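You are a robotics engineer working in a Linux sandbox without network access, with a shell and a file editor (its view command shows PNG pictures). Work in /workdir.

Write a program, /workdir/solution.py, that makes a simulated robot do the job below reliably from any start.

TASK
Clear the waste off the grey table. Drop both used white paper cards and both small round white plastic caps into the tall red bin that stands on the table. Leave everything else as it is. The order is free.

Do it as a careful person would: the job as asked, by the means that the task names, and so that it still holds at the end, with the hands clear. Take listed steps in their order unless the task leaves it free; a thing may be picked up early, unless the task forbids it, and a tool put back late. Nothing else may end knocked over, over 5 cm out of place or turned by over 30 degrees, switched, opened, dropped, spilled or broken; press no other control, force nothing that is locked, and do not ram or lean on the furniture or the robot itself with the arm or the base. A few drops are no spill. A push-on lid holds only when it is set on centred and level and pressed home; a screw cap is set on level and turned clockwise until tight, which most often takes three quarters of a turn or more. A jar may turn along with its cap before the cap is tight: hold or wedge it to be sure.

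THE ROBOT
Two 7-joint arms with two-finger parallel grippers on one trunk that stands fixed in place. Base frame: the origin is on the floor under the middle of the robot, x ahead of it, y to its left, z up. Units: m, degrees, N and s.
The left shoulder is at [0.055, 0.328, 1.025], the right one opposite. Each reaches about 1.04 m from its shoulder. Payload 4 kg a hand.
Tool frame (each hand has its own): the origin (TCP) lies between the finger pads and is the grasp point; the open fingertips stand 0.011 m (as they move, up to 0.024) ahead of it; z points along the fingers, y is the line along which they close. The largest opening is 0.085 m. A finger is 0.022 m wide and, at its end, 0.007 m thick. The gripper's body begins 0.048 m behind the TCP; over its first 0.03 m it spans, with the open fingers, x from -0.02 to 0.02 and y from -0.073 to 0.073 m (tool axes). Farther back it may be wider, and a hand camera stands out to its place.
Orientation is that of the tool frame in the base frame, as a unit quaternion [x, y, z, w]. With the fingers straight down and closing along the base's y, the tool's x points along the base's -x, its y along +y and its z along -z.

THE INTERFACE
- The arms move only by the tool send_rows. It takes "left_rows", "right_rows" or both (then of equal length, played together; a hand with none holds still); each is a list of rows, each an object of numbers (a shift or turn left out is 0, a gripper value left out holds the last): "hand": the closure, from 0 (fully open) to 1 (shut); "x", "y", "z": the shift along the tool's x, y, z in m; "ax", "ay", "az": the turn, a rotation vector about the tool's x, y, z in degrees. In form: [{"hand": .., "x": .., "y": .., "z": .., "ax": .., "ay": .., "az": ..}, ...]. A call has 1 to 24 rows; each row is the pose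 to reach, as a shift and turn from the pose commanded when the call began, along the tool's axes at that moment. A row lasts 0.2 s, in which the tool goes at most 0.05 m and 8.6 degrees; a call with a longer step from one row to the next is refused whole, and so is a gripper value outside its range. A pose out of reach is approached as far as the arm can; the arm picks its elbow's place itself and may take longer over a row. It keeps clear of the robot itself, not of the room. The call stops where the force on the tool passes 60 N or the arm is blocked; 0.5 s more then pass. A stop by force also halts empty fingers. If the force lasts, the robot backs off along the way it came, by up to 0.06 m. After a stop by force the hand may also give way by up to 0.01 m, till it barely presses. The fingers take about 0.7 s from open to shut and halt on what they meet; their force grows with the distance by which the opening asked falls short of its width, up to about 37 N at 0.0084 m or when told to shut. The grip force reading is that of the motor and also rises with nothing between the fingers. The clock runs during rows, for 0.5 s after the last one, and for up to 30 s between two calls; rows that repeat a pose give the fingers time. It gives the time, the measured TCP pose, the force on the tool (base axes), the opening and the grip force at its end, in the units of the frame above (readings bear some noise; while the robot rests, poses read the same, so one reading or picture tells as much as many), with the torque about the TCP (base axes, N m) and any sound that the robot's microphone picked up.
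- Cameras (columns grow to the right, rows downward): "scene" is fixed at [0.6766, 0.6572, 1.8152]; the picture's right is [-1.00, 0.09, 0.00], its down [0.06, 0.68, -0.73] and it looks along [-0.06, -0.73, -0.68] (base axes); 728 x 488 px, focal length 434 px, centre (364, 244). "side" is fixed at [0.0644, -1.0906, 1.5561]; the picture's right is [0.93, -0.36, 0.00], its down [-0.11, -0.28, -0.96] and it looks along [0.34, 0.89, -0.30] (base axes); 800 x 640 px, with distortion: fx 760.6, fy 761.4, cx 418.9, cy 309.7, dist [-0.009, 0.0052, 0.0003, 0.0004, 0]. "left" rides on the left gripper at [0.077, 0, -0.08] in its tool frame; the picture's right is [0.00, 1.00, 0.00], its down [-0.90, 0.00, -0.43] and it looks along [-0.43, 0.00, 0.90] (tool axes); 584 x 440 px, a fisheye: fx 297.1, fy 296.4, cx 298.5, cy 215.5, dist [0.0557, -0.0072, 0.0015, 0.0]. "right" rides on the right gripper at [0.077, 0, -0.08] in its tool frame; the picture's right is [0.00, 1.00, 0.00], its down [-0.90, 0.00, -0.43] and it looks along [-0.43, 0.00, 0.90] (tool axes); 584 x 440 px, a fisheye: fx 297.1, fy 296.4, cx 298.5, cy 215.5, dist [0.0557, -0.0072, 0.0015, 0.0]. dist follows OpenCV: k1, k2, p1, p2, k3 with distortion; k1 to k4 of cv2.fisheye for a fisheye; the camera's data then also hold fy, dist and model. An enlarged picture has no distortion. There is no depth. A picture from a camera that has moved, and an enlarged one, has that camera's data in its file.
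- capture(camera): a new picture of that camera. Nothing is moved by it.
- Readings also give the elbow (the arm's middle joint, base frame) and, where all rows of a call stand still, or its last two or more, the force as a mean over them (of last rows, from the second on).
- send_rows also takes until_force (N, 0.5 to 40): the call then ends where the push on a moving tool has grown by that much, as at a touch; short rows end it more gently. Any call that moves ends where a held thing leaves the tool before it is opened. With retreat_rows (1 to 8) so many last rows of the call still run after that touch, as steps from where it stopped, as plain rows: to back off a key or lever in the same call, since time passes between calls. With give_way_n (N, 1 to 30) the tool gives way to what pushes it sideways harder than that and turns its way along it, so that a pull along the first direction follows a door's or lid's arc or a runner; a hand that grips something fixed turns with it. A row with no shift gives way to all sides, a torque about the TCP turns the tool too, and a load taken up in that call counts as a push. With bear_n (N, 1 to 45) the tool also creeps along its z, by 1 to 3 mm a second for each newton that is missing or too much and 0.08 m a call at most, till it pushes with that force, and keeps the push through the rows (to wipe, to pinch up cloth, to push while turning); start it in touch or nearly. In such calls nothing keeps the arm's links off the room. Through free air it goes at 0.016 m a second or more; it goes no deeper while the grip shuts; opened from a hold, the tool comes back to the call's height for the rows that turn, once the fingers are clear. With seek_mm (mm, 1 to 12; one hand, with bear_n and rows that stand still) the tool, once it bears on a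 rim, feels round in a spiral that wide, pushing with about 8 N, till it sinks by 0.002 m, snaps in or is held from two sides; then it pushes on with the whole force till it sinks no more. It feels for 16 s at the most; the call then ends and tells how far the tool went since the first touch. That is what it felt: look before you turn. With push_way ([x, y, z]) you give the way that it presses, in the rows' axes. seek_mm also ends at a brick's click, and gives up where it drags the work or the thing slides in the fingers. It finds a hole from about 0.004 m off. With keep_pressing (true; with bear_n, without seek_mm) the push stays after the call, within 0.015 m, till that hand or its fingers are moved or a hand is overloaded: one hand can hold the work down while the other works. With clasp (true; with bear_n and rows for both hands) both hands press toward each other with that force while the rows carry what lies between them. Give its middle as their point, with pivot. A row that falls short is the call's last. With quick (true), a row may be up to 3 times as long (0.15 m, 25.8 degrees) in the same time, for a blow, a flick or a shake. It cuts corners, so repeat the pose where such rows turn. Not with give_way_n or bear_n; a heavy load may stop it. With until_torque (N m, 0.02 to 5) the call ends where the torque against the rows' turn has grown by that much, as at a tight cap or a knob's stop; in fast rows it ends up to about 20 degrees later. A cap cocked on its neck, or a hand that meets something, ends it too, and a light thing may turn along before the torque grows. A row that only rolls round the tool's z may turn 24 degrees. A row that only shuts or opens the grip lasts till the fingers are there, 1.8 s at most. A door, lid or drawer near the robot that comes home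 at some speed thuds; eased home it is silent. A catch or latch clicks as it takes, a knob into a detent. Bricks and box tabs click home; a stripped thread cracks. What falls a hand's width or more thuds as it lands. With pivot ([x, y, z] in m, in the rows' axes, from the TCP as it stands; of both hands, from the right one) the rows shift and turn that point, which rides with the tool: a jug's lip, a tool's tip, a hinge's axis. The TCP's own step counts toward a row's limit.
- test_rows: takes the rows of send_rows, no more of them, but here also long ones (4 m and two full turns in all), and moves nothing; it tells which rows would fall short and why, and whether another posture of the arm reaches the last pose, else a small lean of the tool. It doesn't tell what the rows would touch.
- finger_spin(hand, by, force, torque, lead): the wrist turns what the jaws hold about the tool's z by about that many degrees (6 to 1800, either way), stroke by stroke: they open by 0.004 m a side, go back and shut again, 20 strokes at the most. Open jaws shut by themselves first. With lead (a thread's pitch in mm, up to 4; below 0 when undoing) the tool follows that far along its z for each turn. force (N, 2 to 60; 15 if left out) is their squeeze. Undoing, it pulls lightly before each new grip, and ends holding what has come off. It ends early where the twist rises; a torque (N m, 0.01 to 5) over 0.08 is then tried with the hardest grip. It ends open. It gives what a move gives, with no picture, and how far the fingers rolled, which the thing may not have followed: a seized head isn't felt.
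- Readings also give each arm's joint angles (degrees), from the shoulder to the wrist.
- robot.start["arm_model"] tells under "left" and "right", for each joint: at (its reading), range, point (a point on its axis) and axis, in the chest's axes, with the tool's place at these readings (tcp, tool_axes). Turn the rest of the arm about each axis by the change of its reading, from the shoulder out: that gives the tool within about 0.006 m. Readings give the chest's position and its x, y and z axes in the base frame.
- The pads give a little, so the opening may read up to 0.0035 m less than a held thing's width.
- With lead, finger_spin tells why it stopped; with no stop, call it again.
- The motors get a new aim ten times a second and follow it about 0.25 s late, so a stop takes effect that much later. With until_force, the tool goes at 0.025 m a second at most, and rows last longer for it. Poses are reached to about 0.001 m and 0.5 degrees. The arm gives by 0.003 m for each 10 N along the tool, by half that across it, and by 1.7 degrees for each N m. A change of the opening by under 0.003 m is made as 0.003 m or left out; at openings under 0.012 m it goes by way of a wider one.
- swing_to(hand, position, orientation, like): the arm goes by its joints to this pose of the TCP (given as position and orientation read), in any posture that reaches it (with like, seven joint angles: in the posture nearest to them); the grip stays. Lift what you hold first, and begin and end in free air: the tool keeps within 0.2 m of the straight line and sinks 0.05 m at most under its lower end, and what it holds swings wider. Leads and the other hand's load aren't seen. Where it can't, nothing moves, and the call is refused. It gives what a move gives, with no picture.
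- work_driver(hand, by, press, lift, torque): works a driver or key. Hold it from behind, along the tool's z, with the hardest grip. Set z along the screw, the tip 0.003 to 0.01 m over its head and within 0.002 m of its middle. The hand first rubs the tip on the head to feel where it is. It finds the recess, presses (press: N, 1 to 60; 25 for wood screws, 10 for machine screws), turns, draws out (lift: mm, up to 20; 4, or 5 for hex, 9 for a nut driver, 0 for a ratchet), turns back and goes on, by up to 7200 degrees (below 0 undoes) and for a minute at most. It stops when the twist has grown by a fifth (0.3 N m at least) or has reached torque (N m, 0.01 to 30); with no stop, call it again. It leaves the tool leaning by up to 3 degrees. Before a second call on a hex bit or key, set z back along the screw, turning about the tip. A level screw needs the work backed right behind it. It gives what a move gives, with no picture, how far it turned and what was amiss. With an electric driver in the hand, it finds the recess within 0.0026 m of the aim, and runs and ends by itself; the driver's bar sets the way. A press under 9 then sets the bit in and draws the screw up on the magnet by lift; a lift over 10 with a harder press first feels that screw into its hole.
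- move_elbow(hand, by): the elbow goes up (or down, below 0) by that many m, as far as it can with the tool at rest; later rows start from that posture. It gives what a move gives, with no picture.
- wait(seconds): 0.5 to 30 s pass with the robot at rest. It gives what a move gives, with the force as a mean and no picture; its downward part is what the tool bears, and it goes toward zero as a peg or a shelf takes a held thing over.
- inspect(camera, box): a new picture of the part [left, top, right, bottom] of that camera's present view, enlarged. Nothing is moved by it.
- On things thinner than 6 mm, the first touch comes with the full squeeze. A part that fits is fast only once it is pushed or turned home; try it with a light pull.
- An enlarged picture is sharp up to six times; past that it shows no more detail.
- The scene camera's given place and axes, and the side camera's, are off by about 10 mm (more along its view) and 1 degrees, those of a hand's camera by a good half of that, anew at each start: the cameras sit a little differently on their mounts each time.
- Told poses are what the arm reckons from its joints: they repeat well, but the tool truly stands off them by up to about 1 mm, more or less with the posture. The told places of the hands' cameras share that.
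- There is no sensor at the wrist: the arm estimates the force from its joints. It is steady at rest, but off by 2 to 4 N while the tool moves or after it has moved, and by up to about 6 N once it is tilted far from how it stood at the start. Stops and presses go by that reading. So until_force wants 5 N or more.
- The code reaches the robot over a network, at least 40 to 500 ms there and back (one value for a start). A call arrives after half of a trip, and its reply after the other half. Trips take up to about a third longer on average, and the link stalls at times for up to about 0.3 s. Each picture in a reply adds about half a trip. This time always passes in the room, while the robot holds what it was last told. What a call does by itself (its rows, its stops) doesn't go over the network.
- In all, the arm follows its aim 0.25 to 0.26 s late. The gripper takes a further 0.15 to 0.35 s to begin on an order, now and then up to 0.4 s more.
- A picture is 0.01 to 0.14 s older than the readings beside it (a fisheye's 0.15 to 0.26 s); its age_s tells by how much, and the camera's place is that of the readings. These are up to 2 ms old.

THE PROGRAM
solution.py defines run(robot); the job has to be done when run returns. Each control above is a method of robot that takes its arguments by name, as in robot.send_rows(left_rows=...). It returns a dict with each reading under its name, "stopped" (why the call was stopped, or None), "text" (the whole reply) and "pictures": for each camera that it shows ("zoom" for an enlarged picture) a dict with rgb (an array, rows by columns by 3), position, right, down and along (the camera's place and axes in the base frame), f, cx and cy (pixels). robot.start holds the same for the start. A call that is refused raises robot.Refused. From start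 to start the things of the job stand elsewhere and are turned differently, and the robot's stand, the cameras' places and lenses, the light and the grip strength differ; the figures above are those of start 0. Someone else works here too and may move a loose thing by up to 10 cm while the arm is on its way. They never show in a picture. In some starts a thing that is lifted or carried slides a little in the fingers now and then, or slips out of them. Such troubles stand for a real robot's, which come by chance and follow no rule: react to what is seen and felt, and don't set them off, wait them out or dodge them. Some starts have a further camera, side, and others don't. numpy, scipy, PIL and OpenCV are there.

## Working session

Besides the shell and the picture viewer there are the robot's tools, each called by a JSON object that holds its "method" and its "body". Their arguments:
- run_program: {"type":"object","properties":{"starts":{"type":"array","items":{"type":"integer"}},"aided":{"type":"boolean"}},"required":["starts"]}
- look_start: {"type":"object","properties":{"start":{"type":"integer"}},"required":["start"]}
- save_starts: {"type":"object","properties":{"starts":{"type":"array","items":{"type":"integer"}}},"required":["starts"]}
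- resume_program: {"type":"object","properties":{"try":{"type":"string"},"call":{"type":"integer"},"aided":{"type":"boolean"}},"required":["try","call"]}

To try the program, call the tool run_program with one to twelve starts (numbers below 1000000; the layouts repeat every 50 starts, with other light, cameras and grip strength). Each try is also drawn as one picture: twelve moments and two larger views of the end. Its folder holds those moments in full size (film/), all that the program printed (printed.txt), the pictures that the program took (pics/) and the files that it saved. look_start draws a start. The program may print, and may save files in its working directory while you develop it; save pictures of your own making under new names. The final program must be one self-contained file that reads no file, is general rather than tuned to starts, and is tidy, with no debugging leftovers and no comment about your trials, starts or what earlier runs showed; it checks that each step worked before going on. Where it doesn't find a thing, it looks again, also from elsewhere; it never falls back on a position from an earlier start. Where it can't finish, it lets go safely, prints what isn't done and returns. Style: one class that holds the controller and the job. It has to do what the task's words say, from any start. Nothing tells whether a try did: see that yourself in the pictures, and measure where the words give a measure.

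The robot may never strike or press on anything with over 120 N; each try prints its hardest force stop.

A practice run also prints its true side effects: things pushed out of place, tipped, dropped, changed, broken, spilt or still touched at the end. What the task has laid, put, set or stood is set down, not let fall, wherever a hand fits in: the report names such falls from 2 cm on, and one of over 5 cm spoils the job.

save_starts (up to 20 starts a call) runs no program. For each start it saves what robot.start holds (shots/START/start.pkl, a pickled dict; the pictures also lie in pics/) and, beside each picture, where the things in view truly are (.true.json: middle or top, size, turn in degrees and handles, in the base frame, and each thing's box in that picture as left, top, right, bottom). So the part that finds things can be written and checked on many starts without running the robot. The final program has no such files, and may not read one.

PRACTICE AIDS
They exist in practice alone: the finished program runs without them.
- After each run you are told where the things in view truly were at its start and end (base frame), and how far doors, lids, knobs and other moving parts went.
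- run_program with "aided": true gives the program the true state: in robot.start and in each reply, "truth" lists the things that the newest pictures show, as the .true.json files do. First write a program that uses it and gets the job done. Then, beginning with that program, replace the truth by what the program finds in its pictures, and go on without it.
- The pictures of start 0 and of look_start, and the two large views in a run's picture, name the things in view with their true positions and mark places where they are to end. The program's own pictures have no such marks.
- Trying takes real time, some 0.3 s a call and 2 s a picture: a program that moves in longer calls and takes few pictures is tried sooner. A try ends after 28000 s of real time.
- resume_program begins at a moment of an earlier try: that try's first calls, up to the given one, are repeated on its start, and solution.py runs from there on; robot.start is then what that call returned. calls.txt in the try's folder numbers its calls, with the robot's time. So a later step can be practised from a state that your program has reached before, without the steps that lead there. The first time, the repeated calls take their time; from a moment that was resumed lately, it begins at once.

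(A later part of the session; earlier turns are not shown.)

```bash
cd /workdir && ls && wc -l parts/*.py && cat parts/g_things.py && cat dev_t.py
```

```text
W.pkl
build.sh
dev_all.py
dev_b.py
dev_b2.py
dev_b3.py
dev_bm.py
dev_c0.py
dev_c1.py
dev_c2.py
dev_cache.py
dev_calls.py
dev_edit.py
dev_f.py
dev_f2.py
dev_f3.py
dev_f4.py
dev_f5.py
dev_f6.py
dev_f7.py
dev_f8.py
dev_f9.py
dev_fl.py
dev_fp.py
dev_g.py
dev_j.py
dev_k0.py
dev_k1.py
dev_k2.py
dev_k3.py
dev_k4.py
dev_l0.py
dev_l1.py
dev_map.py
dev_mem.py
dev_montage.py
dev_o.py
dev_r.py
dev_run.py
dev_run_plain.py
dev_t.py
dev_util.py
dev_v.py
dev_w.py
dev_wrap.py
dev_x.py
exp1.py
exp2.py
exp3.py
exp_h.py
feat
feat0
final.sh
mk_world.py
old_g_things.py
parts
pics
runs
shots
solution.py
start0
viz
   221 parts/a_geometry.py
   118 parts/b_kinematics.py
    80 parts/c_planning.py
   140 parts/d_motion.py
   215 parts/e_seeing.py
   171 parts/f_cards.py
   226 parts/g_things.py
   269 parts/h_survey.py
   132 parts/i_caps.py
   157 parts/j_cards.py
   116 parts/k_carry.py
    78 parts/l_job.py
  1923 total

    # ------------------------------------------------------------------ finding the caps

    def find_caps(self, view):
        """The caps in a view: thin bright rings of the size of a cap's rim, at its height."""
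        step, pad = 0.0015, 18
        white, grid = self.level_map(view, "white", step, CAP_HEIGHT, 0.02)
        rows, columns = white.shape
        white = np.pad(white, pad, constant_values=np.nan)
        crest = cv2.dilate(white, cv2.getStructuringElement(cv2.MORPH_CROSS, (3, 3)))
        score = np.zeros((rows, columns), np.float32)
        for way in heading(np.arange(20) * np.pi / 10):
            rim, inner, outer = (layer[i:i + rows, j:j + columns] for layer, radius in
                                 ((crest, CAP_RIM), (white, CAP_RIM - 0.0045), (white, CAP_RIM + 0.006))
                                 for i, j, _ in [np.round(way * radius / step).astype(int) + pad])
            for weight, beside in ((0.65, inner), (0.35, outer)):
                score += weight / 20 * np.nan_to_num(np.clip((rim - beside) / 0.06 - 1, -1, 1))
        caps = []
        for _ in range(6):
            i, j = np.unravel_index(score.argmax(), score.shape)
            if score[i, j] < 0.2:
                break
            cv2.circle(score, (int(j), int(i)), 16, 0, -1)
            caps.append(self.fit_cap(view, grid[i, j]))
        return [cap for cap in caps if cap]

    def fit_cap(self, view, centre):
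        """Fits a cap's rim to the bright crest near a guess; None unless the picture bears it out."""
        ways = heading(np.arange(36) * np.pi / 18)
        pixel = 1.4 * np.linalg.norm(on_level(view, project(view, centre)[0] + 0.5, centre[2]) - centre)
        steps, radius = np.linspace(-0.005, 0.005, 41), CAP_RIM
        for reach in (0.003, 0.002):
            white, clear = self.look_at(view, "white", centre + (radius + steps)[:, None, None] * ways)
            rise = white[8:-4] - 0.75 * white[:-12] - 0.25 * white[12:]
            rise[np.abs(steps[8:-4]) > reach] = -1
            top = rise.argmax(0) + 8
            contrast = white[top, np.arange(36)] - white[:8].min(0)
            good = clear.all(0) & (contrast > 0.06) & (np.abs(steps[top]) < reach - 1e-4)
            if good.sum() < 14:
                return None
            system, weight = np.column_stack([ways[:, :2], np.ones(36)]), good.astype(float)
            for _ in range(5):
                change = np.linalg.lstsq(system * weight[:, None], steps[top] * weight, rcond=None)[0]
                miss = steps[top] - system @ change
                weight = good / np.sqrt(1 + (miss / (0.0002 + 0.25 * pixel)) ** 2)
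            centre, radius = centre + [*change[:2], 0], radius + change[2]
        fits, visible = (good & (np.abs(miss) < 0.0004 + 0.3 * pixel)).sum(), clear.all(0).sum()
        inside, rim, around = (np.median(self.look_at(view, "log", centre + r * ways)[0], 0)
                               for r in (0.008, radius, 0.034))
        if (fits < max(18, 0.66 * visible) or abs(radius - CAP_RIM) > 0.001 + 0.9 * pixel or pixel > 0.003
                or (rim - around).mean() < -0.2 or (rim - inside).mean() < 0.04 or np.ptp(inside - around) > 0.18):
            return None
        return {"kind": "cap", "at": centre - CAP_HEIGHT * UP, "axis": UP, "pixel": pixel,
                "middle": (project(view, centre)[0], CAP_HEIGHT), "merit": fits / 36}

    def find_toppled_caps(self, view):
        """The caps in a view that lie on their side or upside down: both are tried wherever a bright spot shows."""
        step, pad = 0.003, 10
        white, grid = self.level_map(view, "white", step, 0.028, 0.0)
        rows, columns = white.shape
        spot, around = cv2.blur(white, (3, 3)), np.pad(white, pad, constant_values=np.nan)
        score = np.mean([np.nan_to_num(np.clip((spot - around[i:i + rows, j:j + columns]) / 0.15, 0, 1))
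                         for i, j, _ in np.round(pad * heading(np.arange(12) * np.pi / 6)).astype(int) + pad], 0)
        score = cv2.GaussianBlur(score, (0, 0), 2)
        peaks = (score == ndimage.maximum_filter(score, 9)) & (score > 0.35)
        places = grid[peaks][np.argsort(-score[peaks])]
        places = places[self.past_tall_things(view["position"], places, -0.005)]
        places = places[cKDTree(np.vstack([self.fixed_points, -UP])).query(places)[0] > 0.01]
        fits = [[self.fit_toppled_cap(view, place, flat) for flat in (True, False)] for place in places[:15]]
        caps = [max(pair, key=lambda cap: cap["merit"]) for pair in fits]
        return [cap for cap in caps if cap["merit"] > 0.2]

    @staticmethod
    def lit_border(eye, middles, axes, depth):
        """Pairs of points just inside and just outside the border of each cap's lit top, as seen from the eye."""
        middles, axes = middles[:, None], axes[:, None]
        if axes[0, 0, 2]:
            ways = heading(np.arange(24) * np.pi / 12)
            return [middles + CAP_HEIGHT / 2 * UP + (CAP_RADIUS + s) * ways for s in (-depth, depth)]
        level, across = np.cross(axes, UP), unit(np.cross(axes, eye - middles))
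        lean = -np.arcsin(across[..., 2:])
        angle = lean / 2 + np.linspace(-0.6, 0.6, 7)[:, None] * (np.pi / 2 - np.abs(lean) / 2)
        top = (CAP_RIM + 0.001) * (np.cos(angle) * UP + np.sin(angle) * level)
        along = np.linspace(-0.005, 0.005, 4)[:, None] * axes
        inner, outer = [], []
        for sign, side in ((-1, top[:, :1]), (1, top[:, -1:])):
            inner += [top + sign * (CAP_HEIGHT / 2 - depth - 0.001) * axes, side + along]
            outer += [top + sign * (CAP_HEIGHT / 2 + depth) * axes, sign * (CAP_RADIUS + depth) * across + along]
        return [middles + np.concatenate(points, 1) for points in (inner, outer)]

    def fit_toppled_cap(self, view, place, flat):
        """The cap near a place, flat or on its side, whose lit top stands out best from what is round it."""
        height = CAP_HEIGHT / 2 if flat else CAP_RADIUS - 0.002
        pixel = np.linalg.norm(place - view["position"]) / view["f"]
        tried = np.column_stack(product(*[np.linspace(-0.015, 0.015, 9)] * 2, np.arange(1 if flat else 12) * np.pi / 12))
        for slack in (0.002, 0.001, 0.0005):
            middles = np.append(place[:2], self.table["origin"][2] + height) + tried * [1, 1, 0]
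            axes = np.tile(-UP, (len(tried), 1)) if flat else heading(tried[:, 2])
            inner, outer = self.lit_border(view["position"], middles, axes, 0.001 + pixel + slack)
            (lit, inner_clear), (ground, outer_clear) = (self.look_at(view, "white", p) for p in (inner, outer))
            core = self.look_at(view, "white", (inner + 2 * inner.mean(1, keepdims=True)) / 3)[0]
            contrast = np.clip((np.minimum(lit, core + 0.05) - ground) / 0.15, -1, 4) * inner_clear
            match = (np.minimum(contrast, 1) * outer_clear).sum(1) / np.maximum(outer_clear.sum(1), 18)
            best = np.argsort(-match - 0.05 * contrast.mean(1))[:5]
            tried = np.repeat(tried[best], 30, 0) + self.random.normal(size=(150, 3)) * slack * [0.8, 0.8, 60]
        middle = middles[best[0]]
        return {"kind": "cap", "at": middle - height * UP, "axis": axes[best[0]], "pixel": pixel, "match": match[best[0]],
                "even": np.ptp(np.percentile(np.append(lit[best[0]],core[best[0]]),(10,90))), "con": np.median(contrast[best[0]]),
                "middle": (project(view, middle)[0], height), "merit": np.interp(match[best[0]], (0.6, 0.9), (0.1, 0.6))}

    # ------------------------------------------------------------------ finding what else stands on the table

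    def circle_votes(self, views, grid, radius, height):
        """For each place of the grid, how much edge the views show on a level circle above it."""
        corner, step = self.on_table(grid[0, 0]), np.linalg.norm(grid[1, 0] - grid[0, 0])
        sectors = np.zeros((12,) + grid.shape[:2], np.float32)
        for view in views:
            places, along, lengths = self.edges_on_level(view, self.table["origin"][2] + height)
            votes = np.zeros_like(sectors)
            for inward in (np.cross(UP, along), np.cross(along, UP)):
                i, j = np.round((self.on_table(places + radius * inward) - corner)[:, :2].T / step).astype(int)
                k = np.floor(np.arctan2(inward[:, 1], inward[:, 0]) * 6 / np.pi).astype(int) % 12
                inside = (i >= 0) & (i < grid.shape[0]) & (j >= 0) & (j < grid.shape[1])
                np.add.at(votes, (k[inside], i[inside], j[inside]), np.minimum(lengths[inside], 0.003))
            sectors += np.clip(9 * ndimage.uniform_filter(votes, (1, 3, 3)) / (0.25 * radius), 0, 1)
        return ndimage.gaussian_filter(np.sqrt(sectors).mean(0) ** 2, 1)

    def find_bottle(self, views):
        """The foot of the bottle, a round body under a red top, or None."""
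        grid = self.table_grid(0.003)
        top, red_votes = grid + UP * (BOTTLE_HEIGHT - 0.006), np.zeros(grid.shape[:2])
        for view in views:
            red, clear = self.look_at(view, "red", top)
            disc, wide = (cv2.blur(red.astype(np.float32), (size, size)) for size in (9, 23))
            red_votes += clear * (1.3 * (disc - wide) - 0.5 * (1 - disc))
        body = sum(self.circle_votes(views, grid, BOTTLE_RADIUS, height) for height in (0.003, 0.125))
        total = (red_votes + np.minimum(body, 3 * red_votes)) * (self.bin_distance(top) > 0.025)
        best = np.unravel_index(total.argmax(), total.shape)
        return grid[best] if total.max() > 1.5 else None

    def find_jug(self, views):
        """The foot of the clear jug, where the circles of its rim and its bottom gather most edge, or None."""
        grid = self.table_grid(0.003)
        total = self.circle_votes(views, grid, JUG_RADIUS, JUG_HEIGHT) + self.circle_votes(views, grid, JUG_FOOT, 0.002)
        total *= self.bin_distance(grid + 0.05 * UP) > JUG_FOOT
        best = np.unravel_index(total.argmax(), total.shape)
        return grid[best] if total.max() > 1.5 else None

    def find_handle(self, views, foot):
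        """The directions in which the jug's handle may stand out."""
        ways = heading(np.arange(72) * np.pi / 36)
        bar = np.array([(0.075, 0.125), (0.088, 0.12)] + [(JUG_HANDLE, z) for z in (0.1, 0.08, 0.06, 0.045)])
        points = foot + bar[:, :1, None] * ways + bar[:, 1:, None] * UP
        hits, looks = np.zeros(points.shape[:2]), np.zeros(points.shape[:2])
        for view in views:
            near, clear = self.look_at(view, "off edge", points)
            reach = 0.009 * view["f"] / np.linalg.norm(points - view["position"], axis=-1)
            for share in (0.0, 0.5, 1.0):
                passing = on_level(view, project(view, points)[0], foot[2] + share * JUG_HEIGHT)
                clear &= np.linalg.norm((passing - foot)[..., :2], axis=-1) > JUG_FOOT + 0.012 * share + 0.01
            hits, looks = hits + clear * (near < reach), looks + clear
        share = ndimage.uniform_filter1d((hits.sum(0) + 1.5) / (looks.sum(0) + 3), 3, mode="wrap")
        return ways[share > min(share.max() - 0.06, 0.8)]

    def find_clutter(self, views):
        """Points on the low things that stand on the table besides the waste, and above what is still unseen."""
        grid = np.stack([self.table_grid(0.005, height) for height in (0.008, 0.025, 0.042, 0.059, 0.076)])
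        hits, looks = np.zeros(grid.shape[:-1]), np.zeros(grid.shape[:-1])
        other = self.bin_distance(grid[0]) > 0.025
        for centre, _, radii in self.tall_things:
            other &= np.linalg.norm((grid[0] - centre)[..., :2], axis=-1) > max(radii) + 0.018
        for view in views:
            white, clear = self.look_at(view, "white", grid)
            if clear[0].any():
                pixels = project(view, grid)[0]
                steep, sunk = (sample(cv2.morphologyEx(view["white"], kind, np.ones((size, size), np.uint8)), pixels)
                               for kind, size in ((cv2.MORPH_GRADIENT, 5), (cv2.MORPH_BLACKHAT, 45)))
                dark = white < np.median(white[0][clear[0]]) - 0.25
                hits, looks = hits + clear * ((steep > 0.35) | dark & (sunk > 0.6)), looks + clear
            for seen in (seen for seen in view["seen"] if seen["merit"] > 0.35):
                other &= self.waste_distance(seen, grid[0]) > 0.012
        solid = (hits >= 2) & (hits > 0.78 * looks)
        solid[0] = ndimage.binary_opening(solid[0] & other & (self.on_table(grid[0])[..., 0] > 0.02), np.ones((2, 2)))
        for level in range(1, len(solid)):
            solid[level] &= ndimage.binary_dilation(solid[level - 1])
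        unseen = ndimage.binary_opening(other & (looks[0] < 2), np.ones((7, 7)))
        return np.vstack([grid[solid], grid[2::2, ::3, ::3][:, unseen[::3, ::3]].reshape(-1, 3)])

    @staticmethod
    def cap_top(cap):
        """How high a cap stands, flat or on its side."""
        return CAP_HEIGHT if abs(cap["axis"][2]) > 0.5 else CAP_RADIUS + CAP_RIM + 0.002

    @staticmethod
    def waste_distance(thing, points):
        """Level distance from points to a card or a cap."""
        if thing["kind"] == "cap":
            return np.linalg.norm((points - thing["at"])[..., :2], axis=-1) - CAP_RADIUS
        return box_distance(((points - thing["at"]) @ turn_about(2, thing["yaw"]))[..., :2], -CARD_HALF, CARD_HALF)

    def map_obstacles(self):
        """Works out from the close views where the things stand that are to be left alone; True if all are found."""
        views = [v for v in self.views if v["tool"] is not None]
        bottle, jug = self.find_bottle(views), self.find_jug(views)
        self.tall_things = [(foot, *shape) for foot, shape in ((bottle, BOTTLE_SHAPE), (jug, JUG_SHAPE))
                            if foot is not None]
        points = []
        if jug is not None:
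            ways = self.find_handle(views, jug)
            bars = [(JUG_HANDLE + 0.003, z) for z in np.arange(0.035, 0.13, 0.015)] + [(0.075, 0.127), (-0.07, 0.142)]
            points = [jug + out * ways + z * UP for out, z in bars]
        self.fixed_points = np.vstack(points + [self.find_clutter(views)])
        self.avoid()
        return bottle is not None and jug is not None

    def avoid(self, but=None):
        """Makes the planner keep clear of the low things and of the waste, except for one piece."""
        points = [self.fixed_points]
        for thing in self.waste():
            if thing is not but and thing["kind"] == "cap":
                rim = CAP_RIM * heading(np.arange(12) * np.pi / 6)
                points.append(thing["at"] + rim + (self.cap_top(thing) - 0.005) * UP)
            elif thing is not but:
                points.append(thing["at"] + card_border(8, 5)[0] @ turn_about(2, thing["yaw"]).T - 0.012 * UP)
        points = np.vstack(points)
        self.low_things = cKDTree(points) if len(points) else None
from dev_all import *
import sys
def crop(v,at,text,size=160):
    p=project(v,np.array(at))[0]; h=int(0.06*v['f']/np.linalg.norm(v['position']-at))
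    im=cv2.resize(cv2.getRectSubPix(shot(v),(2*h,2*h),tuple(map(float,p))),(size,size),interpolation=cv2.INTER_CUBIC)
    cv2.putText(im,text,(2,13),0,0.42,(0,255,255),1); return im
def sheet(ims,n=10):
    ims=list(ims)+[ims[0]*0]*(-len(ims)%n); cv2.imwrite('viz/a.png',np.vstack([np.hstack(ims[i:i+n]) for i in range(0,len(ims),n)]))
def looks(folder,first,T=None):
    st,calls=pickle.load(open(folder+'/calls.pkl','rb')); T=T or rerun(folder,first)
    for i,(name,kw,r) in enumerate(calls):
        if isinstance(r,str): continue
        T.reading.update(r)
        if i>=first and name=='capture' and kw['camera']!='scene':
            v=T.add_view(kw['camera'],r['pictures'][kw['camera']]); T.views.pop(); yield T,i+1,v
if __name__=='__main__':
  for folder,at,first in (('runs/033_start127',[0.753,-0.361,0.85],61),('runs/033_start128',[0.719,-0.141,0.86],54)):
    out=[];fp=[];t=time.time();n=0
    for T,i,v in looks(folder,first):
        caps=T.find_toppled_caps(v); n+=1
        near=[s for s in caps if np.linalg.norm(s['at'][:2]-at[:2])<0.03]; fp+=[(i,s['at'][:2].round(2).tolist(),round(s['match'],2)) for s in caps if not any(s is k for k in near)]
        if np.linalg.norm(v['position']-at)<0.62 and T.look_at(v,'white',np.array([at]))[1][0]:
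            s=near[0] if near else None
            out.append('%d:-'%i if not s else '%d:%.2f/%.0fmm/%s'%(i,s['match'],1000*np.linalg.norm(s['at'][:2]-at[:2]),'F' if s['axis'][2] else '%.0f'%(np.degrees(np.arctan2(s['axis'][1],s['axis'][0]))%180)))
    print(' '.join(out)); print(n,len(fp),[f for f in fp if f[2]>0.8][:25])
```

```bash
cd /workdir && cat parts/h_survey.py parts/i_caps.py
```

```text
    # ------------------------------------------------------------------ surveying

    def look(self, hand):
        """Takes a picture with a hand's camera, once the arm has come to rest."""
        self.call("wait", seconds=0.5)
        view = self.add_view(hand, self.call("capture", camera=hand)["pictures"][hand])
        if self.surveyed:
            self.find_waste(view)
            self.note(view)
        return view

    def find_waste(self, view):
        """Lists the cards and caps that a view shows; while the table's height is in doubt, tries other heights."""
        cards = self.find_cards(view)
        for height in (-0.03, -0.06, 0.03):
            if self.height_doubt > 0.01 and not any(card["merit"] > 0.7 for card in cards):
                cards = self.find_cards(view, height)
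        caps = self.find_caps(view)
        for cap in self.find_toppled_caps(view) if self.surveyed else []:
            if all(np.linalg.norm(cap["at"] - other["at"]) > 0.03 for other in caps):
                caps.append(cap)
        view["seen"], view["level"] = cards + caps, self.table["origin"][2]

    def note(self, view):
        """Brings the list of the waste on the table up to date with a view."""
        right, left = self.table["ends"]
        fresh = [seen for seen in view["seen"]
                 if box_distance(self.on_table(seen["at"])[:2], (-0.01, right), (TABLE_DEPTH - 0.02, left)) < 0
                 and self.past_tall_things(view["position"], seen["at"][None], -0.01)[0]]
        for thing in self.things:
            same = [s for s in fresh if s["kind"] == thing["kind"] and np.linalg.norm(s["at"] - thing["at"]) < 0.025]
            if same:
                fresh = [s for s in fresh if s is not same[0]]
                if same[0]["pixel"] / same[0]["merit"] ** 2 < 1.3 * thing["pixel"] / thing["merit"] ** 2:
                    thing.update(same[0])
                thing["belief"] = min(thing["belief"] + same[0]["merit"], 2)
            else:
                ring = thing["at"] + (0.03 if thing["kind"] == "cap" else 0.06) * heading(np.arange(8) * np.pi / 4)
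                if (self.look_at(view, "white", ring)[1] & self.past_tall_things(view["position"], ring)).all():
                    thing["belief"] -= np.clip((0.7 - np.linalg.norm(view["position"] - thing["at"])) / 0.4, 0, 1)
        things = [t for t in self.things if t["belief"] > 0] + [dict(s, belief=s["merit"]) for s in fresh]
        self.things = [t for t in things if t["belief"] >= 0.7
                       or all(o["belief"] <= t["belief"] or self.waste_distance(o, t["at"]) > 0.015 for o in things)]

    def waste(self):
        """The cards and caps that have been seen well enough to count on."""
        return [thing for thing in self.things if thing["belief"] >= 0.7]

    def missing(self):
        """The kinds of waste of which a piece is neither in the bin nor known on the table."""
        return [kind for kind, count in self.binned.items()
                if count + sum(thing["kind"] == kind for thing in self.waste()) < PIECES]

    def past_tall_things(self, eyes, points, margin=0.005):
        """Which sight lines from the eyes to the points pass the bottle and the jug by."""
        line = eyes - points
        clear = np.ones(line.shape[:-1], bool)
        for centre, heights, radii in self.tall_things:
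            for height in np.linspace(0.1, 0.9, 5) * heights[-1]:
                passing = points + line * (centre[2] + height - points[..., 2:]) / line[..., 2:]
                radius = np.interp(height, heights, radii)
                clear &= np.linalg.norm((passing - centre)[..., :2], axis=-1) > radius + margin
        return clear

    def camera_on_tool(self, hand):
        """A hand's camera as a picture's data in the tool's frame."""
        view = next(v for v in self.views if v["camera"] == hand)
        position, axes = view["tool"]
        return dict(view, position=(view["position"] - position) @ axes,
                    **{k: view[k] @ axes for k in ("right", "down", "along")})

    def sight(self, hand, positions, frames, points):
        """How well a hand's camera, with the fingers shut, sees the points from each tool pose: 0 to 1."""
        camera, fingers = self.camera_on_tool(hand), np.array(HAND_BALLS + finger_balls(0.0))
        local = (points - positions[:, None]) @ frames
        eyes = (positions + frames @ camera["position"])[:, None]
        directions = unit(local - camera["position"])
        seen = project(camera, local)[1] & (directions @ camera["along"] > np.cos(0.9)) & self.past_bin(eyes, points)
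        seen[seen] = unblocked(directions[seen], fingers[:, :3] - camera["position"], fingers[:, 3] + 0.006)
        seen &= self.past_tall_things(eyes, points)
        line = eyes - points
        span = np.linalg.norm(line, axis=-1)
        return seen * np.clip((0.85 - span ** 2 / np.maximum(line[..., 2], 0.01)) / 0.35, 0, 1)

    def viewpoints(self, hand, count=2500):
        """Postures from which the hand's camera looks down on the table, with their tool poses."""
        right, left = self.table["ends"]
        draw = self.random.uniform
        eyes = self.from_table(draw((-0.12, right + 0.1, 0.3), (0.45, left - 0.05, 0.5), (count, 3)))
        lean, way = draw(0, 0.75, (count, 1)), heading(draw(-np.pi, np.pi, count))
        frames = tool_frame(way * np.sin(lean) - UP * np.cos(lean), heading(draw(-np.pi, np.pi, count)))
        positions = eyes - frames @ self.camera_on_tool(hand)["position"]
        q, index = self.postures(hand, positions, frames, 8)
        order = np.argsort(joint_distance(q, self.joints(hand)))
        order = order[self.limit_room(hand, q[order]) > 0.15]
        order = order[np.unique(index[order], return_index=True)[1]]
        order = order[(self.clearances(hand, q[order], 0.0) > TRAVEL_GAPS + [0, 0, 0.02, 0.02]).all(1)][:500]
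        return q[order], positions[index[order]], frames[index[order]]

    def next_view(self, hand, points, weights, earlier, least_gain):
        """Goes where the camera adds most to the earlier views of the points, and looks; None if nowhere does."""
        q, positions, frames = self.viewpoints(hand)
        if not len(q):
            return None
        gain = self.sight(hand, positions, frames, points) * weights
        for view in (v for v in earlier if v["tool"] is not None):
            had = self.sight(view["camera"], view["tool"][0][None], view["tool"][1][None], points)
            had *= self.look_at(view, "white", points)[1]
            alike = 0.5 + 0.5 * frames[:, :, 0] @ view["tool"][1][:, 0]
            gain *= 1 - had * (0.45 + 0.35 * alike[:, None])
        gain = gain.sum(1) / weights.sum()
        worth = gain / (1 + 0.2 * joint_distance(q, self.joints(hand)))
        for i in np.argsort(-worth)[:6]:
            if gain[i] > least_gain and self.travel(hand, q[i]):
                return self.look(hand)
        return None

    def update_room(self):
        """Refits the cameras' mounts, the table and the bin to all the views so far, and lists the waste anew."""
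        close = [v for v in self.views if v["tool"] is not None]
        for view in close:
            if abs(view.get("level", 0.0) - self.table["origin"][2]) > 0.006:
                self.find_waste(view)
        cards = [seen for view in close for seen in view["seen"] if seen["kind"] == "card" and seen["merit"] > 0.7
                 and (seen["pixel"] < 0.0022 or self.height_doubt < 0.01)]
        if cards:
            self.calibrate(cards)
        height = self.table["origin"][2] if cards or self.felt else None
        fit, _ = self.fit_bin(self.views, [[*self.bin["foot"], self.bin["yaw"]]], height)
        self.bin = {"foot": np.array([*fit[:2], height or fit[2]]), "yaw": fit[3]}
        self.fit_table(self.views, self.bin["foot"][2])
        self.refine_edge(close)
        self.things = []
        for view in close:
            for seen in view["seen"]:
                if seen["kind"] == "card":
                    self.place_card(seen)
                else:
                    pixel, height = seen["middle"]
                    seen["at"] = on_level(view, pixel, self.bin["foot"][2] + height) - height * UP
            self.note(view)

    def first_look(self):
        """Finds the bin and the table from afar; if need be, the hands are raised and tipped to look again."""
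        for camera, picture in self.robot.start["pictures"].items():
            self.add_view(camera, picture)
        self.bin_view = next(view for view in self.views if view["camera"] == "scene")
        for _ in range(3):
            fit, share = self.find_bin(self.views)
            if share > 0.5:
                self.bin = {"foot": fit[:3], "yaw": fit[3]}
                self.fit_table(self.views, fit[2])
                self.update_room()
                return True
            for hand in self.arms:
                position, axes = self.pose(hand)
                self.glide(hand, position + [-0.03, 0, 0.06], turn_about(1, -0.3) @ axes, until_force=10)
            for camera in self.robot.start["pictures"]:
                self.add_view(camera, self.call("capture", camera=camera)["pictures"][camera])
        return False

    def bin_shift(self, before, now):
        """The move (x, y, turn) that takes the bin's outline in one scene view to that in another, or None."""
        lines = before["position"] + np.linspace(0.3, 2.5, 220)[:, None, None] * rays(before, before["outline"])
        marks = lines[self.bin_distance(lines).argmin(0), np.arange(lines.shape[1])] - self.bin["foot"]

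        def match(x, y, turn):
            places = self.bin["foot"] + np.column_stack([x, y, 0 * x])[:, None] + marks @ turn_about(2, -turn)
            pixels, inside = project(now, places)
            seen = inside & (sample(now["free"], pixels) > 0)
            off = cKDTree(now["outline"]).query(pixels, distance_upper_bound=7)[0]
            return (seen * np.clip((6 - off) / 3, 0, 1)).sum(1) / np.maximum(seen.sum(1), 0.6 * len(marks))

        moves = np.array(product(*[np.linspace(-0.12, 0.12, 33)] * 2, np.radians(np.arange(-42, 43, 6))))
        matches = np.concatenate([match(*part) for part in np.array_split(moves, 30, 1)]) - 0.15 * np.abs(moves[2])
        return moves[:, matches.argmax()] if matches.max() > max(0.55, match(*np.zeros((3, 1)))[0] + 0.2) else None

    def bin_moved(self):
        """Checks in the scene camera that no red shows where there was none, and follows the bin if it has moved."""
        self.add_view("scene", self.call("capture", camera="scene")["pictures"]["scene"])
        before, now = self.bin_view, self.views.pop()
        new_red = before["free"] & now["free"] & (now["red"] > cv2.dilate(before["red"], None, iterations=2))
        if cv2.erode(new_red, None).sum() < 100 or before["outline"] is None:
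            hidden = (now["free"] < before["free"]) | (now["red"] < before["red"])
            for layer in ("log", "red", "free"):
                now[layer][hidden] = before[layer][hidden]
            self.bin_view = dict(now, outline=self.bin_outline(now))
            return False
        move = None if now["outline"] is None else self.bin_shift(before, now)
        if move is not None:
            self.bin = {"foot": self.bin["foot"] + [*move[:2], 0], "yaw": self.bin["yaw"] + move[2]}
            self.bin_view = now
            for view in self.views:
                view["outline"] = None
        return move is not None

    def open_places(self, around, near, far):
        """Places on the table, with weights that fall off with their distance from a point."""
        points = self.table_grid(0.03).reshape(-1, 3)
        points = points[self.bin_distance(points + 0.01 * UP) > 0.01]
        return points, np.clip((far - np.linalg.norm((points - around)[:, :2], axis=1)) / (far - near), 0.02, 1)

    def survey(self, hand):
        """Looks the table over, most closely round the bin and the waste, and maps what stands on it."""
        self.set_opening(hand, 0.0)
        for count in range(14):
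            points, weights = self.open_places(self.bin["foot"] - 0.1 * self.table["axes"][:, 0], 0.35, 0.65)
            for thing in self.things:
                weights *= 1 + 2 * (np.linalg.norm(points - thing["at"], axis=1) < 0.07)
            points, weights = np.vstack([points, points[::3] + 0.16 * UP]), np.append(weights, weights[::3])
            if not self.next_view(hand, points, weights, self.views, 0.004):
                break
            self.bin_moved()
            self.update_room()
            if count >= 5 and not self.missing() and self.map_obstacles():
                break
        self.map_obstacles()
        self.surveyed = True

    def search(self, hand, around, least, most):
        """Looks at the table afresh, first round a place and then ever farther off, while a piece is missing."""
        self.set_opening(hand, 0.0)
        first = len(self.views)
        for count in range(most):
            if count >= least and not self.missing():
                break
            self.avoid()
            points, weights = self.open_places(around, 0.12 + 0.05 * count, 0.25 + 0.1 * count)
            for thing in self.things:
                if 0.2 < thing["belief"] < 0.7:
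                    weights *= 1 + 8 * (np.linalg.norm(points - thing["at"], axis=1) < 0.05)
            if not self.next_view(hand, points, weights, self.views[first:], 0.002):
                break
        self.map_obstacles()

    def feel_table(self, hand):
        """Presses lightly on a bare spot of the table with the shut fingers, to learn its height."""
        spots = self.table_grid(0.04)[2:8].reshape(-1, 3)
        spots = spots[self.thing_distance(spots + 0.02 * UP) > 0.06]
        for thing in self.things:
            spots = spots[self.waste_distance(thing, spots) > 0.04]
        spots = spots[np.argsort(np.linalg.norm(spots - self.bin["foot"], axis=1))[:20]]
        index, turn = product(np.arange(len(spots)), np.radians(np.arange(0, 360, 60)))
        path = spots[index][:, None] + UP * (finger_reach(0.0) + np.array([[0.08], [0.0]]))
        frames = np.repeat(tool_frame(-UP, heading(turn))[:, None], 2, 1)
        chosen = self.approach(hand, self.rank(hand, path, frames, 0.0, [0.02, -0.005, 0.03, 0.02], 0.0 * turn))
        if chosen is None:
            return
        hover, spot = path[chosen]
        slack = 0.008 + min(3 * self.height_doubt, 0.05)
        self.glide(hand, spot + slack * UP)
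        self.glide(hand, spot - slack * UP, speed=0.01, until_force=5)
        self.glide(hand, self.pose(hand)[0], pause=10, bear_n=10)
        height = self.pose(hand)[0][2] - finger_reach(0.0) + PRESS_GIVE
        self.glide(hand, hover)
        if abs(height - self.table["origin"][2]) < slack:
            self.table["origin"][2], self.height_doubt, self.felt = height, 0.0005, True
            self.update_room()
            self.map_obstacles()

    def rest(self, hand):
        """Draws an arm back beside the robot, out of the other one's way."""
        side = np.sign(self.arms[hand]["points"][0, 1])
        x, y, z, turn = product((0.05, 0.15), (0.55, 0.65), (1.15, 1.25), np.radians([0, 90, 180, 270]))
        positions, frames = np.column_stack([x, side * y, z]), tool_frame(-UP, heading(turn))
        ways = self.rank(hand, positions[:, None], frames[:, None], self.reading[hand + "_opening"],
                         TRAVEL_GAPS, np.zeros(len(x)))
        return any(self.travel(hand, q) for _, _, q in ways[:4])

    # ------------------------------------------------------------------ taking a cap

    def seen_again(self, hand, thing, reach):
        """Looks, and corrects a piece's place; False if it isn't seen within reach of where it was."""
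        place = thing["at"]
        view = self.look(hand)
        near = [s for s in view["seen"] if s["kind"] == thing["kind"] and np.linalg.norm(s["at"] - place) < reach]
        if near:
            thing.update(min(near, key=lambda s: np.linalg.norm(s["at"] - place)))
            self.things = [t for t in self.things if t is not thing and np.linalg.norm(t["at"] - thing["at"]) > 0.025]
            self.things.append(thing)
        return bool(near)

    def forget(self, thing):
        self.things = [t for t in self.things if t is not thing]

    def rank_for_cap(self, hand, cap, path, frames, opening, gap, cost):
        """Ranks paths that lead down to a cap; those count most that begin with a view of it from above."""
        steep = unit(path[:, 0] + frames[:, 0] @ self.camera_on_tool(hand)["position"] - cap["at"])[:, 2]
        cost = cost + 4 * np.maximum(0.75 - steep, 0) + self.random.uniform(0, 0.4 * cap.get("tries", 0), len(cost))
        return self.rank(hand, path, frames, opening, [0.008, 0, gap, 0.015], cost), path, frames

    def grip_ways(self, hand, cap, opening, gap, count=3000):
        """Ranked ways to put the fingers round a cap, with their paths and axes."""
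        way, lean, slant, rise = self.random.uniform((0, -0.55, -0.16, 0), (2 * np.pi, 1, 0.16, 1), (count, 4)).T
        frames = turn_about(2, way) @ turn_about(0, slant) @ turn_about(1, -lean) @ tool_frame(-UP, (1, 0, 0))
        x, y, z = np.moveaxis(frames, -1, 0)
        height = 0.004 + 0.011 * np.abs(x[:, 2:]) + (opening / 2 + 0.007) * np.abs(y[:, 2:])
        there = cap["at"] + height * UP + 0.009 * z * [1, 1, 0] - finger_reach(2 * CAP_RIM) * z
        back = unit(rise[:, None] * UP - z)
        cost = (0.8 * np.abs(lean) + 3 * np.abs(slant) + 15 * np.maximum(0.6 + z[:, 2], 0)
                + 0.8 * np.linalg.norm(cap["axis"][:2]) * (1 - np.abs(y @ cap["axis"])))
        path = np.stack([there + 0.085 * back, there + 0.04 * back, there], 1)
        return self.rank_for_cap(hand, cap, path, np.repeat(frames[:, None], 3, 1), opening, gap, cost)

    def shift_ways(self, hand, cap, shift, count=30000):
        """Ranked ways to draw a cap along by a shift, the shut fingers pressing on the back of its top."""
        way, roll, aside, turn = (self.random.uniform(-1, 1, (count, 4)) * (np.pi, np.pi, 0.8, 0.3)).T
        lean, rise = self.random.uniform((0, 0.7), (1.15, 4), (count, 2)).T
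        first = turn_about(2, way) @ turn_about(1, lean) @ turn_about(2, roll) @ tool_frame(-UP, (1, 0, 0))
        frames = np.stack([first] * 3 + [turn_about(2, turn) @ first] * 2, 1)
        x, y, z = np.moveaxis(frames, -1, 0)
        spot = cap["at"] + (self.cap_top(cap) - 0.002) * UP
        spot = spot - abs(cap["axis"][2]) * CAP_RIM * turn_about(2, aside) @ unit(shift)
        edge = finger_reach(0.0) * z - 0.011 * x * np.tanh(8 * x[..., 2:]) - 0.007 * y * np.tanh(8 * y[..., 2:])
        back = np.array([[0.08], [0.04], [0], [0], [0.06]]) * unit(rise[:, None, None] * UP - z)
        path = spot[:, None] - edge + back + np.array([[0], [0], [0], [1], [1]]) * shift
        cost = 0.8 * lean + 0.4 * np.abs(aside) + 0.5 * np.abs(turn) + 3 * np.abs(first[:, 2, 0] * first[:, 2, 1])
        return self.rank_for_cap(hand, cap, path, frames, 0.0, SHIFT_GAP, cost)

    def cap_plans(self, hand, cap):
        """Plans for a cap, the best first: grips across it, then shifts out of a tight spot to an open one."""
        for opening, gap in CAP_GRIPS:
            yield opening, gap, *self.grip_ways(hand, cap, opening, gap)
        way, length = product(np.radians(np.arange(0, 360, 20)), (0.05, 0.09, 0.14))
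        shifts = heading(way) * length[:, None]
        places = cap["at"] + np.linspace(0, 1, 8)[:, None, None] * shifts
        room = np.minimum(self.thing_distance(places + 0.01 * UP), self.on_table(places)[..., 0] - 0.02)
        worth = np.minimum(room[-1], 0.08) - 0.2 * np.linalg.norm(places[-1] - self.arms[hand]["points"][1], axis=1)
        free = np.flatnonzero((room > np.minimum(room[0] - 0.002, CAP_RADIUS + 0.008)).all(0))
        for shift in shifts[free[np.argsort(0.2 * length[free] - worth[free])][:20]]:
            if self.grip_ways(hand, dict(cap, at=cap["at"] + shift), *CAP_GRIPS[0])[0]:
                yield 0.0, SHIFT_GAP, *self.shift_ways(hand, cap, shift)

    def cap_there(self, hand, cap, reach):
        """Looks at a cap again; True if it is seen within reach of its place, or the fingers hide much of it."""
        rim = cap["at"] + CAP_HEIGHT * UP + CAP_RADIUS * heading(np.arange(12) * np.pi / 6)
        return self.seen_again(hand, cap, reach) or self.look_at(self.views[-1], "white", rim)[1].mean() < 0.8

    def reach_cap(self, hand, cap, gap, path, frame):
        """Brings the fingers down a path to a cap, looking on the way; gives the path as corrected, or None."""
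        planned = cap["at"]
        if not self.cap_there(hand, cap, 0.02) or np.linalg.norm(cap["at"] - planned) > gap:
            return None
        if not self.glide(hand, path[1] + cap["at"] - planned, frame) and self.cap_there(hand, cap, 0.008):
            corrected = path + cap["at"] - planned
            self.glide(hand, corrected[2], frame, speed=0.025, until_force=8)
            if np.linalg.norm(self.pose(hand)[0] - corrected[2]) < 0.005:
                return corrected
        self.glide(hand, path[0], frame)
        return None

    def grip_cap(self, hand, cap, opening, path):
        """Shuts the fingers on a cap and lifts it; False if they come up empty."""
        if self.set_opening(hand, 0.0) > 0.012:
            self.lift(hand, cap, [(0, 0, 0.016, 0.028)], path[0], opening, path[:1])
            return True
        self.set_opening(hand, opening)
        self.glide(hand, path[0])
        return False

    def shift_cap(self, hand, cap, path, frames):
        """Draws a cap along for as long as the fingers stay on its top; False unless it is then seen under them."""
        places, frames = filled_in(path[None, 2:4], frames[None, 2:4], 0.04)
        for place, frame in zip(places[0], frames[0]):
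            here, axes = self.pose(hand)
            if here[2] > place[2] - 0.009:
                self.glide(hand, np.append(place[:2], here[2]), frame, speed=0.04, pause=3, bear_n=7,
                           push_way=(-UP @ axes).tolist())
        cap["at"] = cap["at"] + (self.pose(hand)[0] - path[2]) * [1, 1, 0]
        self.glide(hand, self.pose(hand)[0] + path[4] - path[3])
        return self.seen_again(hand, cap, 0.035)

    def take_cap(self, hand, cap):
        """Picks a cap up, if need be from a better spot; False if that failed, None if this hand has no way to it."""
        for _ in range(3):
            self.avoid(but=cap)
            plan = next((plan for plan in self.cap_plans(hand, cap) if plan[2]), None)
            self.avoid()
            if plan is None:
                return None
            opening, gap, ways, paths, frames = plan
            self.set_opening(hand, opening)
            chosen = self.approach(hand, ways)
            path = None if chosen is None else self.reach_cap(hand, cap, gap, paths[chosen], frames[chosen, 0])
            if path is None:
                return False
            if opening:
                return self.grip_cap(hand, cap, opening, path)
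            if not self.shift_cap(hand, cap, path, frames[chosen]):
                break
        return False

    def lift(self, hand, thing, balls, position, opening, retreat):
        """Lifts a gripped piece, for which these balls stand from now on, and notes how to put it back."""
        grasp, frame = self.pose(hand)
        self.forget(thing)
        self.loads[hand] = balls
        if self.glide(hand, position, frame):
            self.glide(hand, position, frame)
        self.way_back = self.joints(hand), grasp, frame, opening, retreat
```

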